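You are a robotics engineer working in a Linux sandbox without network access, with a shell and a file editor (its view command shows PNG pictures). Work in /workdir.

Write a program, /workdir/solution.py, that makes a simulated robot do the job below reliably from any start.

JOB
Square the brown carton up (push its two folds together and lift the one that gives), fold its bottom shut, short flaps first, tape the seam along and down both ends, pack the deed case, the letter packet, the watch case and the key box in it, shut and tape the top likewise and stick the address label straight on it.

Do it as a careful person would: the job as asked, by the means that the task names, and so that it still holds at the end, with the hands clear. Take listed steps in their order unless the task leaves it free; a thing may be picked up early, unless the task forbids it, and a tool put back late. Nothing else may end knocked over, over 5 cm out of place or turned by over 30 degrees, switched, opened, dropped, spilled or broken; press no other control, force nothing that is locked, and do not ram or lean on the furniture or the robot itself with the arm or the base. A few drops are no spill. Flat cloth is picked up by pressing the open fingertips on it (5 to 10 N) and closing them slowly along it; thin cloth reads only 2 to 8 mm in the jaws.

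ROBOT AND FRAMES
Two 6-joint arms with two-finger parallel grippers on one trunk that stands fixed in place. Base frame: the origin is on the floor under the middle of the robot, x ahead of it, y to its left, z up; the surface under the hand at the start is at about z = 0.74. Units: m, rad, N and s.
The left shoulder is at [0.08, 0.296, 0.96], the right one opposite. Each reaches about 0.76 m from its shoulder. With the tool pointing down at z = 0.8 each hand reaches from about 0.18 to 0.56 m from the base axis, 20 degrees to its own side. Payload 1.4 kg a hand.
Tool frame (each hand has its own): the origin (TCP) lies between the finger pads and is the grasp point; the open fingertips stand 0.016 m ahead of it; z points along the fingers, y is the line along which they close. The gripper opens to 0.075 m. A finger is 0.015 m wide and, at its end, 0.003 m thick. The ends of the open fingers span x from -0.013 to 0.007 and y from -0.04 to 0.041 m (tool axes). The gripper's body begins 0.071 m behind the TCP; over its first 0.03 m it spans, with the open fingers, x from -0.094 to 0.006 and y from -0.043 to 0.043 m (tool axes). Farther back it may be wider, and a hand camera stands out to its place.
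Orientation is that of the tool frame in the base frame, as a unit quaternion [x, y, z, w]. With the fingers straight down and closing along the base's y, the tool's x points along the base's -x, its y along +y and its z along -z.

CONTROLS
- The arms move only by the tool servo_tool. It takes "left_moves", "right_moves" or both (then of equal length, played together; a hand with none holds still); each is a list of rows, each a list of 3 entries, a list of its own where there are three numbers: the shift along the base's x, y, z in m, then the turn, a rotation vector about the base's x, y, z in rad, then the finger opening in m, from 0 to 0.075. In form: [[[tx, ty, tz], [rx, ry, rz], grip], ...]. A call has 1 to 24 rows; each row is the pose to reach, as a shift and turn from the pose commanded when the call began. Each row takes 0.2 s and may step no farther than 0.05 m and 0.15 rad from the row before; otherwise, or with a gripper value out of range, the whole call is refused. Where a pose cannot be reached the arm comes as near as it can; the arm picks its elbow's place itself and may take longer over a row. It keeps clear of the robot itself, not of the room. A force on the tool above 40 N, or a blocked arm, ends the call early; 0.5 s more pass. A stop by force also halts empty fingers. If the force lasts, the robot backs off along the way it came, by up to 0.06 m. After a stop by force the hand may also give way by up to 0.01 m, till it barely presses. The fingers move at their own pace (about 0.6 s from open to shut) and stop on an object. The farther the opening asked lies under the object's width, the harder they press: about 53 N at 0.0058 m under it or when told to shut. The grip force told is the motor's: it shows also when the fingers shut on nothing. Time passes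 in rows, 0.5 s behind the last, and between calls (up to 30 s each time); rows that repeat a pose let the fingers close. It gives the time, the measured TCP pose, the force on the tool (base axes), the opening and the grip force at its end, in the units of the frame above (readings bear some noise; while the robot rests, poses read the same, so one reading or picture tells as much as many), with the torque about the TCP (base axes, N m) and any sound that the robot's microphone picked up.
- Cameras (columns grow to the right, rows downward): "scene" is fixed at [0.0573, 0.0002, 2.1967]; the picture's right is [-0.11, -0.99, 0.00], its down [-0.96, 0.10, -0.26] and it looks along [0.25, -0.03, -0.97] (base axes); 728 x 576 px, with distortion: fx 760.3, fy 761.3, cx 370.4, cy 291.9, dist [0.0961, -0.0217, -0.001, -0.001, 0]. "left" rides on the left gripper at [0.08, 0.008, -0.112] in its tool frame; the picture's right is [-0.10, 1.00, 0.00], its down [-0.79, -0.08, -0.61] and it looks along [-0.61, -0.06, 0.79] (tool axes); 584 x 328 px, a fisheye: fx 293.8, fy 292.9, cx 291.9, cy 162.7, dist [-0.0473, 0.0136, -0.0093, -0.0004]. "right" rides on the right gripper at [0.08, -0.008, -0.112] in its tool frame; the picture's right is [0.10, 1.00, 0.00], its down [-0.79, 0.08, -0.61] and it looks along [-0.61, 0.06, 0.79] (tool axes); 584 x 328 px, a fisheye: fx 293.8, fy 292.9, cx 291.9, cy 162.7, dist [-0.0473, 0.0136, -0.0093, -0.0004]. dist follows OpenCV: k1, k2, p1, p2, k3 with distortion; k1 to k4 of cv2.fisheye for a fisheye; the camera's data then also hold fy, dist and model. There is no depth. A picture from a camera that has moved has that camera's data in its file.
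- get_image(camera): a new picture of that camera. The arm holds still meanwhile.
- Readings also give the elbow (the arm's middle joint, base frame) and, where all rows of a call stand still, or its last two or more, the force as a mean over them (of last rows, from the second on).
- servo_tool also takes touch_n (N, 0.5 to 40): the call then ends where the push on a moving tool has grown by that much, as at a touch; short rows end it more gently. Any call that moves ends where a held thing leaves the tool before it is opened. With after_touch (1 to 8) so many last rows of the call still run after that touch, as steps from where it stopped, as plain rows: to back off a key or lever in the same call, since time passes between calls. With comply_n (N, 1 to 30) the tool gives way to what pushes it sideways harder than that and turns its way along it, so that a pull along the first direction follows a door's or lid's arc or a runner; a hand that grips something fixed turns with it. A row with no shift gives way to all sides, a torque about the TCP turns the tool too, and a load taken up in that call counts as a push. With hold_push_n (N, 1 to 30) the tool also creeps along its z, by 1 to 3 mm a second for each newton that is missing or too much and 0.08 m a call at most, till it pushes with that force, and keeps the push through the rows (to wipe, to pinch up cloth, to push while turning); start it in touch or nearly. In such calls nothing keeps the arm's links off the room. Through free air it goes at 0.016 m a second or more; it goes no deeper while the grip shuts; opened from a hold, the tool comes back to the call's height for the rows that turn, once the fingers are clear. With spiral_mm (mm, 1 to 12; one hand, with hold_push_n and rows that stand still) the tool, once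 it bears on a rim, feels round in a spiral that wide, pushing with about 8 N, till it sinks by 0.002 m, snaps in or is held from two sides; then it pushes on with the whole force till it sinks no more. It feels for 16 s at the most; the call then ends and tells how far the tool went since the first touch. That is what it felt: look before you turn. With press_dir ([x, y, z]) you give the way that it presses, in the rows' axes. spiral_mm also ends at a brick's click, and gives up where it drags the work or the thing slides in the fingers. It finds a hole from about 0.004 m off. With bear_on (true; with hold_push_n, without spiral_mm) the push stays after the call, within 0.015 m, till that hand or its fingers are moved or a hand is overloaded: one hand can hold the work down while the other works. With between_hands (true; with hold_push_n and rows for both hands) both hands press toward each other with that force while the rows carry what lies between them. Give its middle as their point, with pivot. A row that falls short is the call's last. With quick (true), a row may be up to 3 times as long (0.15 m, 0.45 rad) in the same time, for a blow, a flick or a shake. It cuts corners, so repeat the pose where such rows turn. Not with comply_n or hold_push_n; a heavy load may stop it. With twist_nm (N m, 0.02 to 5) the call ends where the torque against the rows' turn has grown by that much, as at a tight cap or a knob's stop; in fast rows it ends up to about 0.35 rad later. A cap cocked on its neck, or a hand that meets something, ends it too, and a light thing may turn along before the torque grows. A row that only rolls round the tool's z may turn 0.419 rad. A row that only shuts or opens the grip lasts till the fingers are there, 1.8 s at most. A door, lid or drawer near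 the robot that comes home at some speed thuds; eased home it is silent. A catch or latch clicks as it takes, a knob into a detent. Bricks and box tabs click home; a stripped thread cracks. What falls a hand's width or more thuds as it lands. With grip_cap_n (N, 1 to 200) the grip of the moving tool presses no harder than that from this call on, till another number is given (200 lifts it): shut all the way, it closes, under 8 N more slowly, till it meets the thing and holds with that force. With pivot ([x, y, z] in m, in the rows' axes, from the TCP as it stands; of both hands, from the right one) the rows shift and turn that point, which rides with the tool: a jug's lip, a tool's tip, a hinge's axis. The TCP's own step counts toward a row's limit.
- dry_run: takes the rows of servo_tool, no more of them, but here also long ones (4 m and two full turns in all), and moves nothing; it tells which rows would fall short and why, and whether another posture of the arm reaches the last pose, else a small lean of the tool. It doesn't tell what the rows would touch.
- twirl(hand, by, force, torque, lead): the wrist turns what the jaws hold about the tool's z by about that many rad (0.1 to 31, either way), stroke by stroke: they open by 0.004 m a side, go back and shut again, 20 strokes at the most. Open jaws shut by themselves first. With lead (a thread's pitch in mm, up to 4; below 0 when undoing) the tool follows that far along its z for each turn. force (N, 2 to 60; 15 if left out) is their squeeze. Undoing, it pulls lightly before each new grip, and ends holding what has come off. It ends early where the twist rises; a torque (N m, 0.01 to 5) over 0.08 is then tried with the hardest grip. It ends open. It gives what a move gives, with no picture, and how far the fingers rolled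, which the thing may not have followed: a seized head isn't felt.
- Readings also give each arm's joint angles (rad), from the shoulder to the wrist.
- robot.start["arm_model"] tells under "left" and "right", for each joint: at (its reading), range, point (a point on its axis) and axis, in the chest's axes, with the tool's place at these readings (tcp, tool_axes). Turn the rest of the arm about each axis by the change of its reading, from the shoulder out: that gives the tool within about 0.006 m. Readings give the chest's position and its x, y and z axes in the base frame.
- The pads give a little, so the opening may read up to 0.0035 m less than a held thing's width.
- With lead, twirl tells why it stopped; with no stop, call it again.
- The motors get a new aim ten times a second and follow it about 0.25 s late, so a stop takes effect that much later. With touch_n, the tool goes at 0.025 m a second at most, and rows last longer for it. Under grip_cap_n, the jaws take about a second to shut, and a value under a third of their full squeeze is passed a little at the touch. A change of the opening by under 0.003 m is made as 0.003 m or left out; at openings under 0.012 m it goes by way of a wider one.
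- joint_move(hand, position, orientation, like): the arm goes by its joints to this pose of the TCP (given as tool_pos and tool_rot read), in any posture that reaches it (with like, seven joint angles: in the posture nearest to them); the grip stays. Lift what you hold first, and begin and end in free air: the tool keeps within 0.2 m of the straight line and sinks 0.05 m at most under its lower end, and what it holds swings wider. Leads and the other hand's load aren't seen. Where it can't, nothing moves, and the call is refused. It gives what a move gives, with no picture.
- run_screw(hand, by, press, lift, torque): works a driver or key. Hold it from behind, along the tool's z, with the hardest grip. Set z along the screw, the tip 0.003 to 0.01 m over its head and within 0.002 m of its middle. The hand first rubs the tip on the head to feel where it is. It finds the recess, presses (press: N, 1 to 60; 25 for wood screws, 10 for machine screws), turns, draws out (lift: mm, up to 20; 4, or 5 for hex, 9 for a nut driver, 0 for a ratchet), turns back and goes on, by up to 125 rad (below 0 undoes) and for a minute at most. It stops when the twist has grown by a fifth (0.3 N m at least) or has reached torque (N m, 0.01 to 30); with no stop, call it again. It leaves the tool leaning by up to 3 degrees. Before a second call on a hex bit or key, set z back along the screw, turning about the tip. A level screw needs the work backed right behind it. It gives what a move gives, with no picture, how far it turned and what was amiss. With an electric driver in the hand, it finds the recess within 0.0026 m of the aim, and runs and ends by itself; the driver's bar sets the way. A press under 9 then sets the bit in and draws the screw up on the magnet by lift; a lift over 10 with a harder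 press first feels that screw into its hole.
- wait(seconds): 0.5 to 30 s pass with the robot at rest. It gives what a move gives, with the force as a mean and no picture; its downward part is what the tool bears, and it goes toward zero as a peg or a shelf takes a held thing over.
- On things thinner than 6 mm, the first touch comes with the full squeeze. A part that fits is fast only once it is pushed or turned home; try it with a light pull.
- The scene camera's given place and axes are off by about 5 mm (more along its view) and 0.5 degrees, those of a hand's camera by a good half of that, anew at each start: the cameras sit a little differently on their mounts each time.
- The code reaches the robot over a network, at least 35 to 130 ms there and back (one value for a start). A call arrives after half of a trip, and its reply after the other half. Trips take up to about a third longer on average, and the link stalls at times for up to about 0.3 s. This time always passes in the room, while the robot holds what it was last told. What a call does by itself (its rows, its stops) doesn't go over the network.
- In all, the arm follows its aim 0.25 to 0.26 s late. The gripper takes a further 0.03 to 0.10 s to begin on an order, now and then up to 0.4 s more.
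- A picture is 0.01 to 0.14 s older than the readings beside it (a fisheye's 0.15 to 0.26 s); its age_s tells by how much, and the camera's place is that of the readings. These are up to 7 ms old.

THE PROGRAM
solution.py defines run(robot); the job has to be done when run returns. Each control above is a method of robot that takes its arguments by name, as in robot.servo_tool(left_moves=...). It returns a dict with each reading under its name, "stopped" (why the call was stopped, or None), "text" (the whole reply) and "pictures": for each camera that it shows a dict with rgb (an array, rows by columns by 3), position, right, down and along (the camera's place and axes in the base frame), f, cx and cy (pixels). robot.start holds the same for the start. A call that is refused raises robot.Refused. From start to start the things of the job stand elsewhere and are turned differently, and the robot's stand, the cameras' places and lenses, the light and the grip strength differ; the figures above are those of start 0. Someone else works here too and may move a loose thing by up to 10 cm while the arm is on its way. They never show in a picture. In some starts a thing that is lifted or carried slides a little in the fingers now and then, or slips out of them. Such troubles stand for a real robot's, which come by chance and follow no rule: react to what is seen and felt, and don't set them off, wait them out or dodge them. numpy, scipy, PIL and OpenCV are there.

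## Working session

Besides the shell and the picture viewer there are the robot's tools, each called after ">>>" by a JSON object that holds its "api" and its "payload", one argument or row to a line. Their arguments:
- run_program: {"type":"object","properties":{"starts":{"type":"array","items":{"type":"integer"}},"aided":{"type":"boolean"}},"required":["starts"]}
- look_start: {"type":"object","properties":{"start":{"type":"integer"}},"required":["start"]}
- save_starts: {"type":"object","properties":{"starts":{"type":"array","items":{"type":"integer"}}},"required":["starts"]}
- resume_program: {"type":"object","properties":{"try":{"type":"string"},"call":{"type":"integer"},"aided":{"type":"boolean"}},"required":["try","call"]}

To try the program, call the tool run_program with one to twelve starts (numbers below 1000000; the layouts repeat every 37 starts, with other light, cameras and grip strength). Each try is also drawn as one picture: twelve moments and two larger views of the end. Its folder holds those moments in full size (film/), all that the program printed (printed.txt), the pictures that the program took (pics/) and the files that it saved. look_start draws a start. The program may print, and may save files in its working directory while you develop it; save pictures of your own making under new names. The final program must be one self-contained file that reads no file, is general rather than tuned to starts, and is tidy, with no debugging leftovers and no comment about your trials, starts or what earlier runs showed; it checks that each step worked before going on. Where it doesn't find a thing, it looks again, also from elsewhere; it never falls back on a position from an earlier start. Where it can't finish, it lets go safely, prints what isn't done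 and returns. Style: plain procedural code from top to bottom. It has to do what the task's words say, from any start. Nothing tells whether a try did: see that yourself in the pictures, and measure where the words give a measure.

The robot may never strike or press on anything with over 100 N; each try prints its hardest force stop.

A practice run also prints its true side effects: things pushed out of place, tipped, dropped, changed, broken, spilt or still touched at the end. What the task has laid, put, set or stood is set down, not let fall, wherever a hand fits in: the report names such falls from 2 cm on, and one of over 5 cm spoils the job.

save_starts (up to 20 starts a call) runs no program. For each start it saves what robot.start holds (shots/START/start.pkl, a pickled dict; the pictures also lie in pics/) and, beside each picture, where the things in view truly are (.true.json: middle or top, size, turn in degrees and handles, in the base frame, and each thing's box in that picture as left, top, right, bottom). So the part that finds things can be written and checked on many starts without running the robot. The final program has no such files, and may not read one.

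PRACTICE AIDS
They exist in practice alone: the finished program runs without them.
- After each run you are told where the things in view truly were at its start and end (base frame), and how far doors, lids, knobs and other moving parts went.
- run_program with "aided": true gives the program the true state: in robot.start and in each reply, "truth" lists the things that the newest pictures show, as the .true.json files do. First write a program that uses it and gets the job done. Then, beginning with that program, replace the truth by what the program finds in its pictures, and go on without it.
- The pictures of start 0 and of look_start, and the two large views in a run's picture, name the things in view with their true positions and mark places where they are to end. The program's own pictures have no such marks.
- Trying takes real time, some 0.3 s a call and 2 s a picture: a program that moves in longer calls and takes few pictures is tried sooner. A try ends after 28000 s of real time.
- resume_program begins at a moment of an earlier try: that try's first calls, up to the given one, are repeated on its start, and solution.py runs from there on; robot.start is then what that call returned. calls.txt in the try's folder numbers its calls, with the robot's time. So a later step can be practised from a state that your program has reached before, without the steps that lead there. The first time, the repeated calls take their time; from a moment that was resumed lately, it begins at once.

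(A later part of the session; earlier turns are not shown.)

View /workdir/v/a.png

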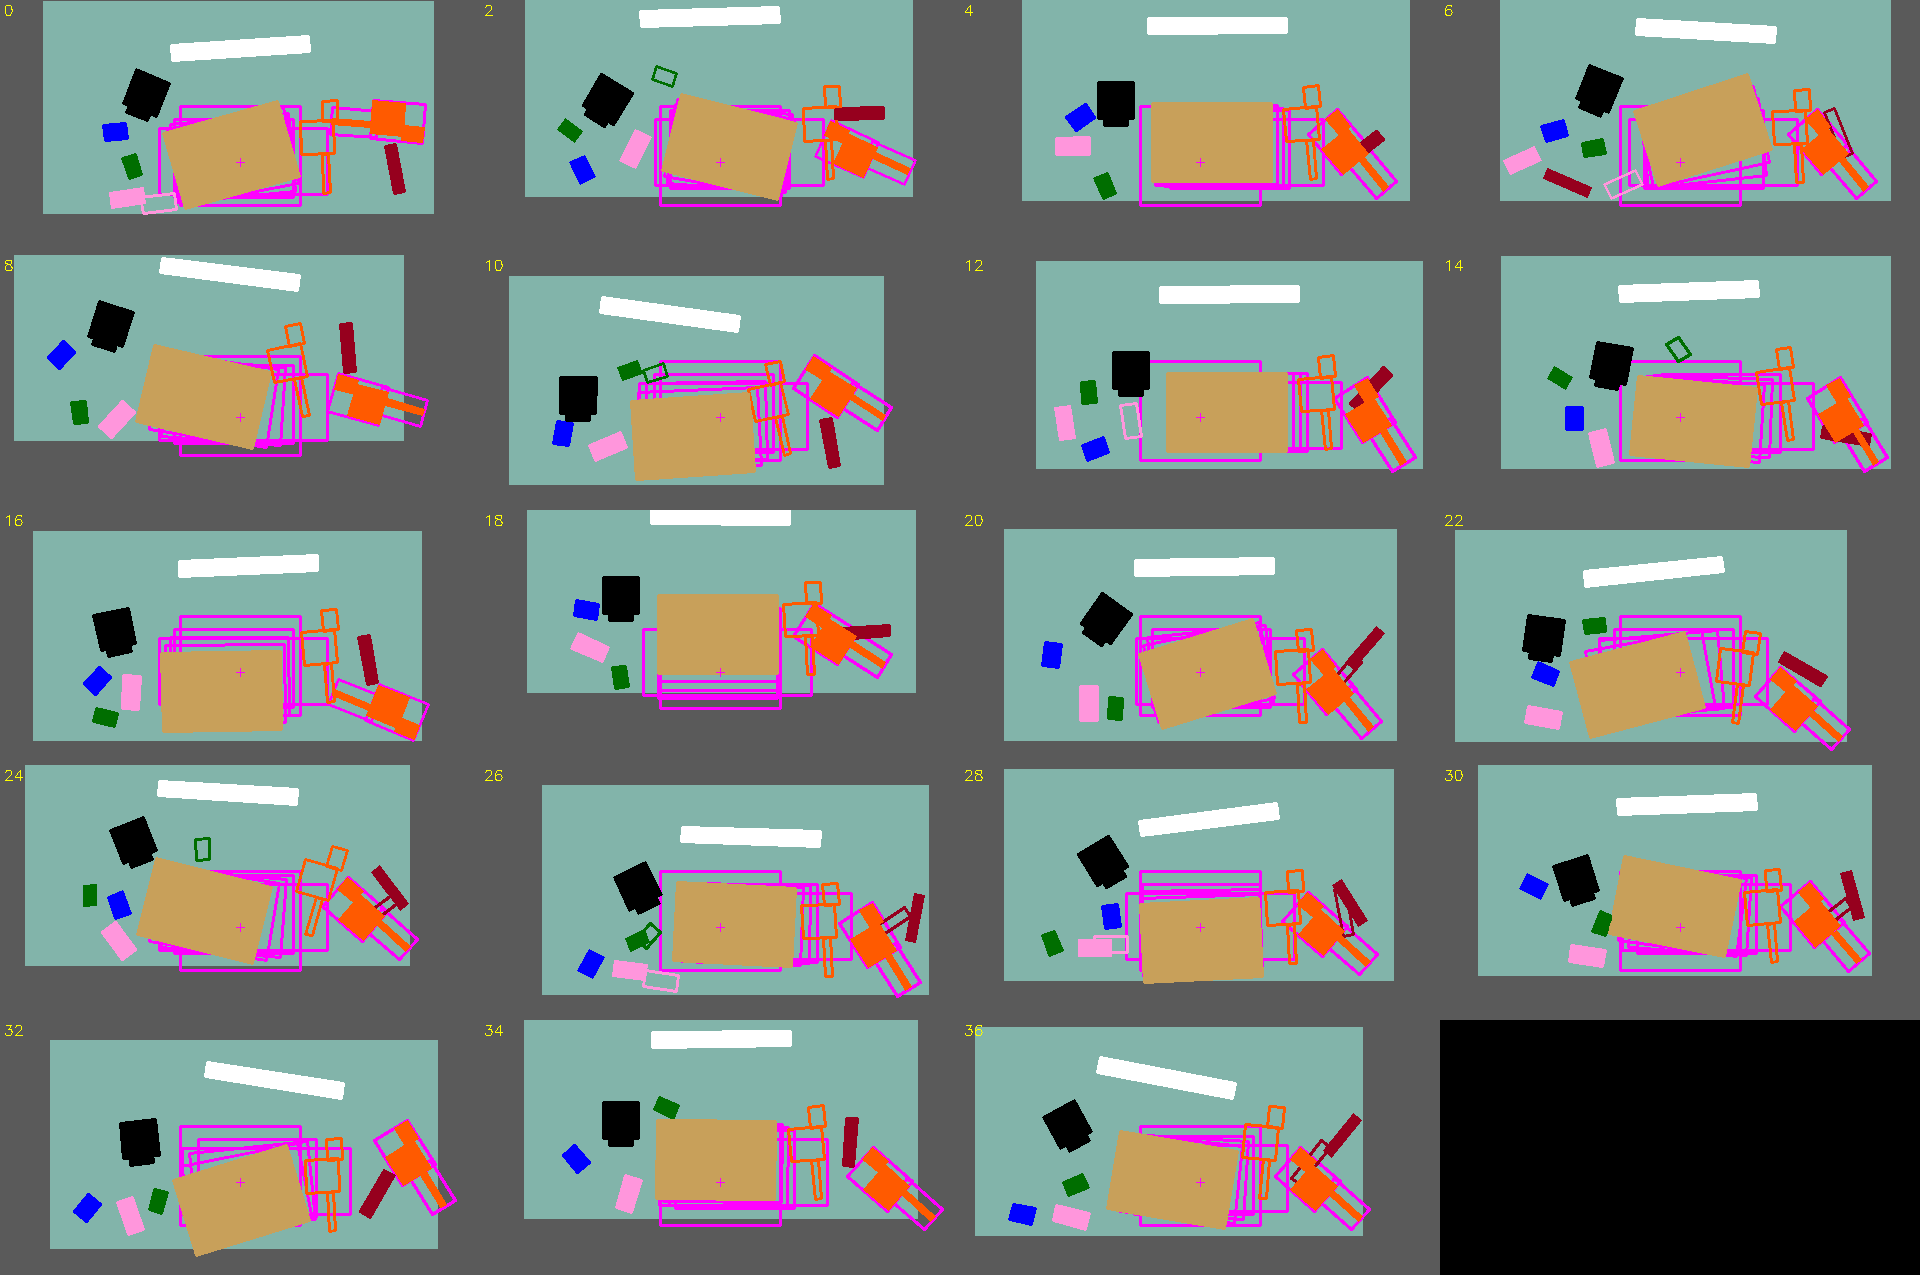

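```bash
cd /workdir; wc -l dev/src/*.py; cat dev/src/a_core.py dev/src/b_route.py
```

```text
  304 dev/src/a_core.py
  124 dev/src/b_route.py
  208 dev/src/c_see.py
  374 dev/src/d_things.py
  196 dev/src/e_carton.py
  163 dev/src/f_flaps.py
  195 dev/src/g_tape.py
  213 dev/src/h_goods.py
   90 dev/src/i_label.py
  122 dev/src/j_run.py
 1989 total
"""Squares up the brown carton, tapes its bottom, packs it, tapes its top and labels it."""
import itertools
import re
from functools import partial

import cv2
import numpy as np
from scipy.spatial.transform import Rotation
from scipy.stats import siegelslopes

HANDS = ("left", "right")
SIDE = {"left": 1, "right": -1}
X, Y, Z = np.eye(3)
DOWN = np.diag([-1.0, 1.0, -1.0])
TABLE = 0.74
OPEN = 0.075
TIP = np.array([-0.003, 0.0, 0.016])

JOINT_LOW = np.array([-2.583, -1.536, 0.35, -1.536, 0.035, -2.059])
JOINT_HIGH = np.array([3.019, 2.059, 3.054, 1.536, 3.107, 2.059])
STIFFNESS = np.array([290.0, 290.0, 290.0, 12.0, 13.5, 10.0])
MOUNTING_PLATE = (np.array([0.05, 0.0, 0.861]), np.eye(3), np.array([0.121, 0.425, 0.031]))

STATE = {}
ARM = {}
THINGS = {}


class Trouble(Exception):
    """A step did not work."""


class Slip(Trouble):
    """A thing has left the fingers."""


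# ---------------------------------------------------------------- geometry

def unit(v):
    v = np.asarray(v, float)
    return v / np.linalg.norm(v, axis=-1, keepdims=True)


def rot(vector):
    return cv2.Rodrigues(np.asarray(vector, float))[0]


def rotvec(matrix):
    return Rotation.from_matrix(matrix).as_rotvec()


def yawed(angle):
    return rot([0, 0, angle])


def wrap(angle, period=2 * np.pi):
    return (angle + period / 2) % period - period / 2


def axes_from(z, x):
    """Axes with this z, and with x as near to the given one as may be."""
    z = unit(z)
    x = unit(x - z * np.dot(x, z))
    return np.column_stack([x, np.cross(z, x), z])


def apart(one, other):
    """How much two spots (x, y, turn) differ, in metres."""
    return np.linalg.norm((one - other) * [1, 1, 0.15])


def box_corners(half):
    return np.array([[i, j, k] for i in (-1, 1) for j in (-1, 1) for k in (-1, 1)]) * half


def box_gap(centres, radii, box):
    """How far some balls stay from a box (middle, axes, half sizes)."""
    out = np.abs((centres - box[0]) @ box[1]) - box[2]
    return (np.linalg.norm(np.maximum(out, 0), axis=1) + np.minimum(out.max(1), 0) - radii).min()


# ---------------------------------------------------------------- the arms' build

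def chain(hand, q):
    """Tool position, tool axes, and a point on and the axis of each joint."""
    s = SIDE[hand]
    axes = np.array([[0, 0, -s], Y, Y, Y, [-s, 0, 0], Y], float)
    links = np.array([[0.06, 0.3 * s, 0.92], [0.02, 0, 0.04], [0, 0, 0.264], [-0.06, 0, 0.245], [0, 0, 0.074],
                      [0, 0, 0]])
    place, turn, points = np.zeros(3), np.eye(3), np.zeros((6, 3))
    for i in range(6):
        place = points[i] = place + turn @ links[i]
        turn = turn @ rot(axes[i] * q[i])
        axes[i] = turn @ axes[i]
    return place + turn @ [0.044, -0.1663 * s, 0], turn @ [[1, 0, 0], [0, 0, -s], [0, s, 0]], points, axes


def joints_for(hand, pose):
    """The joint angles that give a tool pose; None where it is too far off."""
    s = SIDE[hand]
    wrist = pose[0] - pose[1] @ [0.044, 0, 0.1663] - [0.06, 0.3 * s, 0.96]
    swing = np.arctan2(wrist[1], wrist[0])
    local = yawed(-swing) @ pose[1]
    pitch = np.arctan2(local[0, 2], local[2, 2]) % (2 * np.pi)
    out = np.hypot(wrist[0], wrist[1]) - 0.02 - 0.074 * np.sin(pitch)
    up = wrist[2] - 0.074 * np.cos(pitch)
    upper, lower = 0.264, np.hypot(0.06, 0.245)
    cosine = (out ** 2 + up ** 2 - upper ** 2 - lower ** 2) / (2 * upper * lower)
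    if abs(cosine) > 1:
        return None
    bend = np.arccos(cosine)
    shoulder = np.arctan2(out, up) - np.arctan2(lower * np.sin(bend), upper + lower * cosine)
    elbow = bend + np.arctan2(0.06, 0.245)
    return np.array([-s * swing, shoulder, elbow, wrap(pitch - shoulder - elbow),
                     np.arccos(np.clip(-s * local[1, 2], -1, 1)), np.arctan2(-s * local[1, 0], local[1, 1])])


def reach_margin(hand, pose):
    """How many radians the joints stay from their ends."""
    q = joints_for(hand, pose)
    return -1.0 if q is None else min((q - JOINT_LOW).min(), (JOINT_HIGH - q).min())


def heading_of(hand, point):
    """The direction from an arm's foot to a point."""
    return np.arctan2(point[1] - 0.3 * SIDE[hand], point[0] - 0.06)


def hand_balls(opening):
    """Balls (x, y, z, radius) round fingers, gripper and camera; the first six are the fingers' ends."""
    half = opening / 2
    finger = [(-0.003, half + 0.002, 0.009, 0.007), (-0.008, half + 0.004, -0.008, 0.012),
              (-0.018, half + 0.006, -0.028, 0.018), (-0.012, half + 0.01, -0.055, 0.018),
              (-0.044, half + 0.01, -0.052, 0.02), (-0.076, half + 0.01, -0.058, 0.018),
              (-0.012, 0.025, -0.086, 0.022), (-0.044, 0.025, -0.086, 0.022), (-0.076, 0.025, -0.086, 0.022)]
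    balls = [(x, s * y, z, r) for x, y, z, r in finger for s in (-1, 1)]
    balls += [(-0.044, 0, z, 0.034) for z in (-0.115, -0.14, -0.166)]
    return np.array(balls + [(0.04, 0, -0.115, 0.018), (0.085, 0, -0.122, 0.03)])


def arm_balls(hand, pose, opening):
    """Centres and radii of balls round the hand, what it holds, the wrist and the arm."""
    balls = np.vstack([hand_balls(opening), ARM[hand]["held balls"]])
    centres, radii = pose[0] + balls[:, :3] @ pose[1].T, balls[:, 3]
    q = joints_for(hand, pose)
    if q is None:
        return centres, radii
    _, _, points, axes = chain(hand, q)
    motor = points[4] + np.outer([0.03, 0.068], axes[4] * SIDE[hand])
    links = [np.linspace(points[1], points[2], 5)[1:4], np.linspace(points[2], points[3], 6)]
    return np.vstack([centres, motor, *links]), np.r_[radii, 0.04, 0.04, [0.045] * 3, 0.05, [0.04] * 4, 0.045]


def arms_gap(one, other):
    return (np.linalg.norm(one[0][:, None] - other[0], axis=2) - one[1][:, None] - other[1]).min()


def joint_torques(hand, q, loads):
    """What outer forces (point in the tool's frame, force) do at the joints."""
    place, turn, points, axes = chain(hand, q)
    return sum(((axes * np.cross(place + turn @ at - points, force)).sum(1) for at, force in loads), np.zeros(6))


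# ---------------------------------------------------------------- moving
# A pose is (position, axes) or (position, axes, push): where the tool truly is to be, and with
# what force it is to bear on the work there. The soft joints are commanded beyond it to match.

def read_joints(hand):
    return np.array(STATE["reply"][hand + "_joint angles"])[[0, 1, 3, 4, 5, 6]]


def read_pose(hand):
    reply = STATE["reply"]
    return np.array(reply[hand + "_tool_pos"], float), Rotation.from_quat(reply[hand + "_tool_rot"]).as_matrix()


def true_pose(hand):
    place, turn, _, _ = chain(hand, read_joints(hand) + ARM[hand]["offset"])
    return place + ARM[hand]["shift"], turn


def opening_of(hand):
    return STATE["reply"][hand + "_gripper_width"]


def begin(robot):
    STATE.update({"robot": robot, "reply": robot.start, "table": {}, "table edges": np.array([[0.15, -0.85], [1.1, 0.85]])})
    THINGS.clear()
    for hand in HANDS:
        ARM[hand] = {"sent": read_pose(hand), "aim": read_pose(hand), "opening": min(OPEN, opening_of(hand)),
                     "offset": np.zeros(6), "shift": np.zeros(3), "mount": np.zeros(6), "felt": 0.0}
        carry_nothing(hand)


def carry_nothing(hand):
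    ARM[hand].update({"good": None, "weight": [], "point": TIP, "held balls": np.zeros((0, 4))})


def command_for(hand, pose):
    arm = ARM[hand]
    q = joints_for(hand, (pose[0] - arm["shift"], pose[1]))
    if q is None:
        raise Trouble("a place is out of the %s arm's reach" % hand)
    loads = arm["weight"] + [(arm["point"], -np.asarray(push, float)) for push in pose[2:]]
    q = q - arm["offset"] - joint_torques(hand, q, loads) / STIFFNESS
    return chain(hand, np.clip(q, JOINT_LOW + 0.01, JOINT_HIGH - 0.01))[:2]


def between(a, b, count):
    """Poses in even steps from a (left out) to b."""
    turn = rotvec(b[1] @ a[1].T)
    pushes = [np.asarray(pose[2], float) if len(pose) > 2 else np.zeros(3) for pose in (a, b)]
    return [(a[0] + (b[0] - a[0]) * t, rot(turn * t) @ a[1], pushes[0] + (pushes[1] - pushes[0]) * t)
            for t in np.arange(1, count + 1) / count]


def steps_between(a, b, step, turn):
    return max(1, int(np.ceil(max(np.linalg.norm(b[0] - a[0]) / step, np.linalg.norm(rotvec(b[1] @ a[1].T)) / turn))))


def send(rows, options):
    """One call of the servo with rows (position, axes, opening). Tells how many of them are done."""
    moves, count = {}, len(next(iter(rows.values())))
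    for hand in rows:
        place, axes = ARM[hand]["sent"]
        moves[hand + "_moves"] = [[(row[0] - place).tolist(), rotvec(row[1] @ axes.T).tolist(), float(row[2])] for row in rows[hand]]
    reply = STATE["reply"] = STATE["robot"].servo_tool(**moves, **options)
    STATE["tape heard"] = STATE.get("tape heard") or "heard: rip" in reply["text"]
    short = [hand for hand in rows if re.search(r"%s hand out of reach.*\b%d\b[ :]" % (hand, count), reply["text"])]
    stop = re.search(r"row (\d+) \((left|right)", reply["stopped"] or "")
    count = int(stop[1]) if stop else count
    for hand in rows:
        ARM[hand].update(sent=rows[hand][count - 1][:2], opening=rows[hand][count - 1][2], aim=true_pose(hand))
    for hand in HANDS if reply["stopped"] else short:
        ARM[hand]["sent"] = read_pose(hand)
    if stop and "left the tool" in reply["stopped"]:
        if ARM[stop[2]]["opening"] < 0.002:
            raise Slip("a thing has slipped out of the %s hand" % stop[2])
        return count - 1
    if reply["stopped"] or short:
        raise Trouble(reply["stopped"] or "the %s arm fell short" % short[0])
    return count


def play(paths, jaws=(), **options):
    """Runs lists of poses, one list a hand, side by side, while the jaws named go evenly to new openings."""
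    rows, last = {hand: [] for hand in paths}, {hand: ARM[hand]["sent"] for hand in paths}
    for i in range(max(map(len, paths.values()))):
        ahead = {hand: command_for(hand, path[min(i, len(path) - 1)]) for hand, path in paths.items()}
        count = max(steps_between(last[hand], ahead[hand], 0.048, 0.147) for hand in paths)
        for hand in paths:
            rows[hand] += between(last[hand], ahead[hand], count)
        last = ahead
    for hand, poses in rows.items():
        openings = np.linspace(ARM[hand]["opening"], dict(jaws).get(hand, ARM[hand]["opening"]), len(poses) + 1)[1:]
        rows[hand] = [(*pose[:2], opening) for pose, opening in zip(poses, openings)]
    while any(rows.values()):
        lead = max(steps_between(ARM[hand]["sent"], rest[0], 0.0481, 0.1471) for hand, rest in rows.items())
        rows = {hand: [(*pose[:2], rest[0][2]) for pose in between(ARM[hand]["sent"], rest[0][:2], lead)] + rest[1:]
                for hand, rest in rows.items()}
        total = max(map(len, rows.values()))
        done = send({hand: rest[:int(np.ceil(total / np.ceil(total / 24)))] for hand, rest in rows.items()}, options)
        rows = {hand: rest[done:] for hand, rest in rows.items()}
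    for hand, path in paths.items():
        ARM[hand]["aim"] = path[-1]


def lines(ways, step, turn):
    paths, last = {hand: [] for hand in ways}, {hand: ARM[hand]["aim"] for hand in ways}
    for i in range(max(map(len, ways.values()))):
        ahead = {hand: way[min(i, len(way) - 1)] for hand, way in ways.items()}
        count = max(steps_between(last[hand], ahead[hand], step, turn) for hand in ways)
        for hand in ways:
            paths[hand] += between(last[hand], ahead[hand], count)
        last = ahead
    return paths


def move(ways, step=0.03, turn=0.12, **options):
    """Goes in straight lines through the given poses, the hands in step."""
    play(lines(ways, step, turn), **options)


def together(poses):
    return {hand: [both[hand] for both in poses] for hand in poses[0]}


def shifted(pose, by, push=(0, 0, 0)):
    return pose[0] + by, pose[1], np.asarray(push, float)


def tip_pose(point, axes, push=(0, 0, 0)):
    """The tool pose that has the fingertips at a point."""
    return point - axes @ TIP, axes, np.asarray(push, float)


def set_opening(hands, opening, **options):
    for hand in hands:
        ARM[hand]["opening"] = opening
    play({hand: [ARM[hand]["aim"]] for hand in hands}, **options)


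def pause(seconds=0.5):
    STATE["reply"] = STATE["robot"].wait(seconds=seconds)


# ---------------------------------------------------------------- finding a free way

def other_hand(hand):
    return HANDS[1 - HANDS.index(hand)]


def gaps(hand, pose, beside=None, ignore=(), opening=None):
    """How far the arm stays from the table, the robot, the other arm (its balls) and each known thing."""
    centres, radii = balls = arm_balls(hand, pose, ARM[hand]["opening"] if opening is None else opening)
    found = [(centres[:, 2] - radii).min() - TABLE, box_gap(centres, radii, MOUNTING_PLATE) - 0.005]
    found += [box_gap(centres, radii, box) for name, thing in THINGS.items() if name not in ignore
              for box in thing["boxes"]]
    return np.array(found + ([arms_gap(balls, beside) - 0.01] if beside else []))


def room(hand, poses, opening, ignore=("carton",)):
    """How freely the arm takes some poses: the least of its gaps and of its joints' margins."""
    least = min(0.12 * reach_margin(hand, pose) for pose in poses)
    if least < 0.005:
        return least - 0.1
    for pose in poses:
        found = gaps(hand, pose, None, ignore, opening)
        least = min(least, found[1:].min(), 3 * found[0] + 0.025)
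    return least


def balls_now(hand):
    return arm_balls(hand, ARM[hand]["aim"], ARM[hand]["opening"])


def swing(hand, a, b, pace):
    """Poses along which the joints go evenly from one set of angles to another."""
    coarse = [chain(hand, q)[:2] for q in np.linspace(a, b, 7)]
    count = sum(steps_between(p, r, 0.004 * pace, 0.0135 * pace) for p, r in zip(coarse, coarse[1:]))
    return [chain(hand, q)[:2] for q in np.linspace(a, b, count // 10 + 2)[1:]]


def route(hand, goal, beside, pace):
    """A way that keeps clear of everything, through up to two halts; None if there is none."""
    start = ARM[hand]["aim"]
    first, last = joints_for(hand, start), joints_for(hand, goal)
    if last is None or arms_gap(arm_balls(hand, goal, ARM[hand]["opening"]), beside) < 0.005:
        return None
    needed = np.minimum(np.minimum(gaps(hand, start, beside), gaps(hand, goal, beside)) - 0.003, 0.022)
    random = np.random.default_rng(0)
    ways = [[]]
    for spread in np.linspace(0.15, 0.9, 150):
        shares = np.sort(random.uniform(0, 1, random.integers(1, 3)))
        halts = [first + (last - first) * t + random.normal(0, spread, 6) * [0.6, 0.6, 0.6, 1, 1, 1] - [0, 0.2, 0.1, 0, 0, 0]
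                 for t in shares]
        ways.append([np.clip(q, JOINT_LOW + 0.15, JOINT_HIGH - 0.15) for q in halts])
    ways = sorted(([first, *halts, last] for halts in ways), key=lambda w: np.linalg.norm(np.diff(w, axis=0), axis=1).sum())
    for way in ways:
        path = [pose for a, b in zip(way, way[1:]) for pose in swing(hand, a, b, pace)]
        if all((gaps(hand, pose, beside) >= needed).all() and reach_margin(hand, pose) > -0.02 for pose in path):
            return path
    return None


def travel(goals, pace=1.0):
    """Takes hands through free air to poses: at once where that is safe, else one after the other."""
    for order in (list(goals), list(goals)[::-1]):
        balls, paths = {hand: balls_now(hand) for hand in HANDS}, {}
        for hand in order:
            paths[hand] = route(hand, goals[hand], balls[other_hand(hand)], pace)
            balls[hand] = arm_balls(hand, goals[hand], ARM[hand]["opening"])
        if all(paths.values()):
            break
    else:
        raise Trouble("there is no free way for the arm")
    at_once = len(paths) == 2 and all(
        arms_gap(*(arm_balls(hand, path[min(i, len(path) - 1)], OPEN) for hand, path in paths.items())) > 0.03
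        for i in range(max(map(len, paths.values()))))
    for group in [paths] if at_once else [{hand: path} for hand, path in paths.items()]:
        play(group)


def park_pose(hand):
    return chain(hand, [-1.2, -0.25, 1.9, 1.2, 1.57, 0])[:2]


def park(hands=HANDS):
    travel({hand: park_pose(hand) for hand in hands})


def feel_table(poses):
    """Lowers hands to poses in which the fingertips should just touch the table, and on till they do.
    Notes for each how much higher than thought the table is."""
    heights, depth = {hand: np.inf for hand in poses}, -0.006
    while heights:
        if depth > 0.02:
            raise Trouble("the table is not to be felt")
        move({hand: [shifted(poses[hand], -depth * Z)] * 2 for hand in heights}, 0.008)
        for hand, before in list(heights.items()):
            place, axes = true_pose(hand)
            heights[hand] = (place + axes @ TIP - poses[hand][0] - poses[hand][1] @ TIP)[2]
            if before - heights[hand] < 0.001:
                ARM[hand]["felt"] += heights.pop(hand)
        depth += 0.004


def withdraw(hands):
    """Takes empty hands off the work, back along their fingers."""
    for hand in hands:
        if len(ARM[hand]["held balls"]) and opening_of(hand) > 0.012:
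            continue
        carry_nothing(hand)
        pose = ARM[hand]["aim"] = true_pose(hand)
        set_opening([hand], min(OPEN, opening_of(hand) + 0.02), grip_cap_n=200)
        ends = [shifted(pose, length * unit(0.5 * Z - pose[1] @ Z)) for length in (0.1, 0.06, 0.03)]
        for end in [end for end in ends if reach_margin(hand, end) > 0 and gaps(hand, end)[1] > 0][:1]:
            move({hand: [end]}, 0.015)


def persist(step, *arguments, free=HANDS, tries=4):
    """Runs a step, and after a trouble runs it again from its beginning."""
    for _ in range(tries - 1):
        try:
            return step(*arguments)
        except Trouble:
            withdraw(free)
    return step(*arguments)
```

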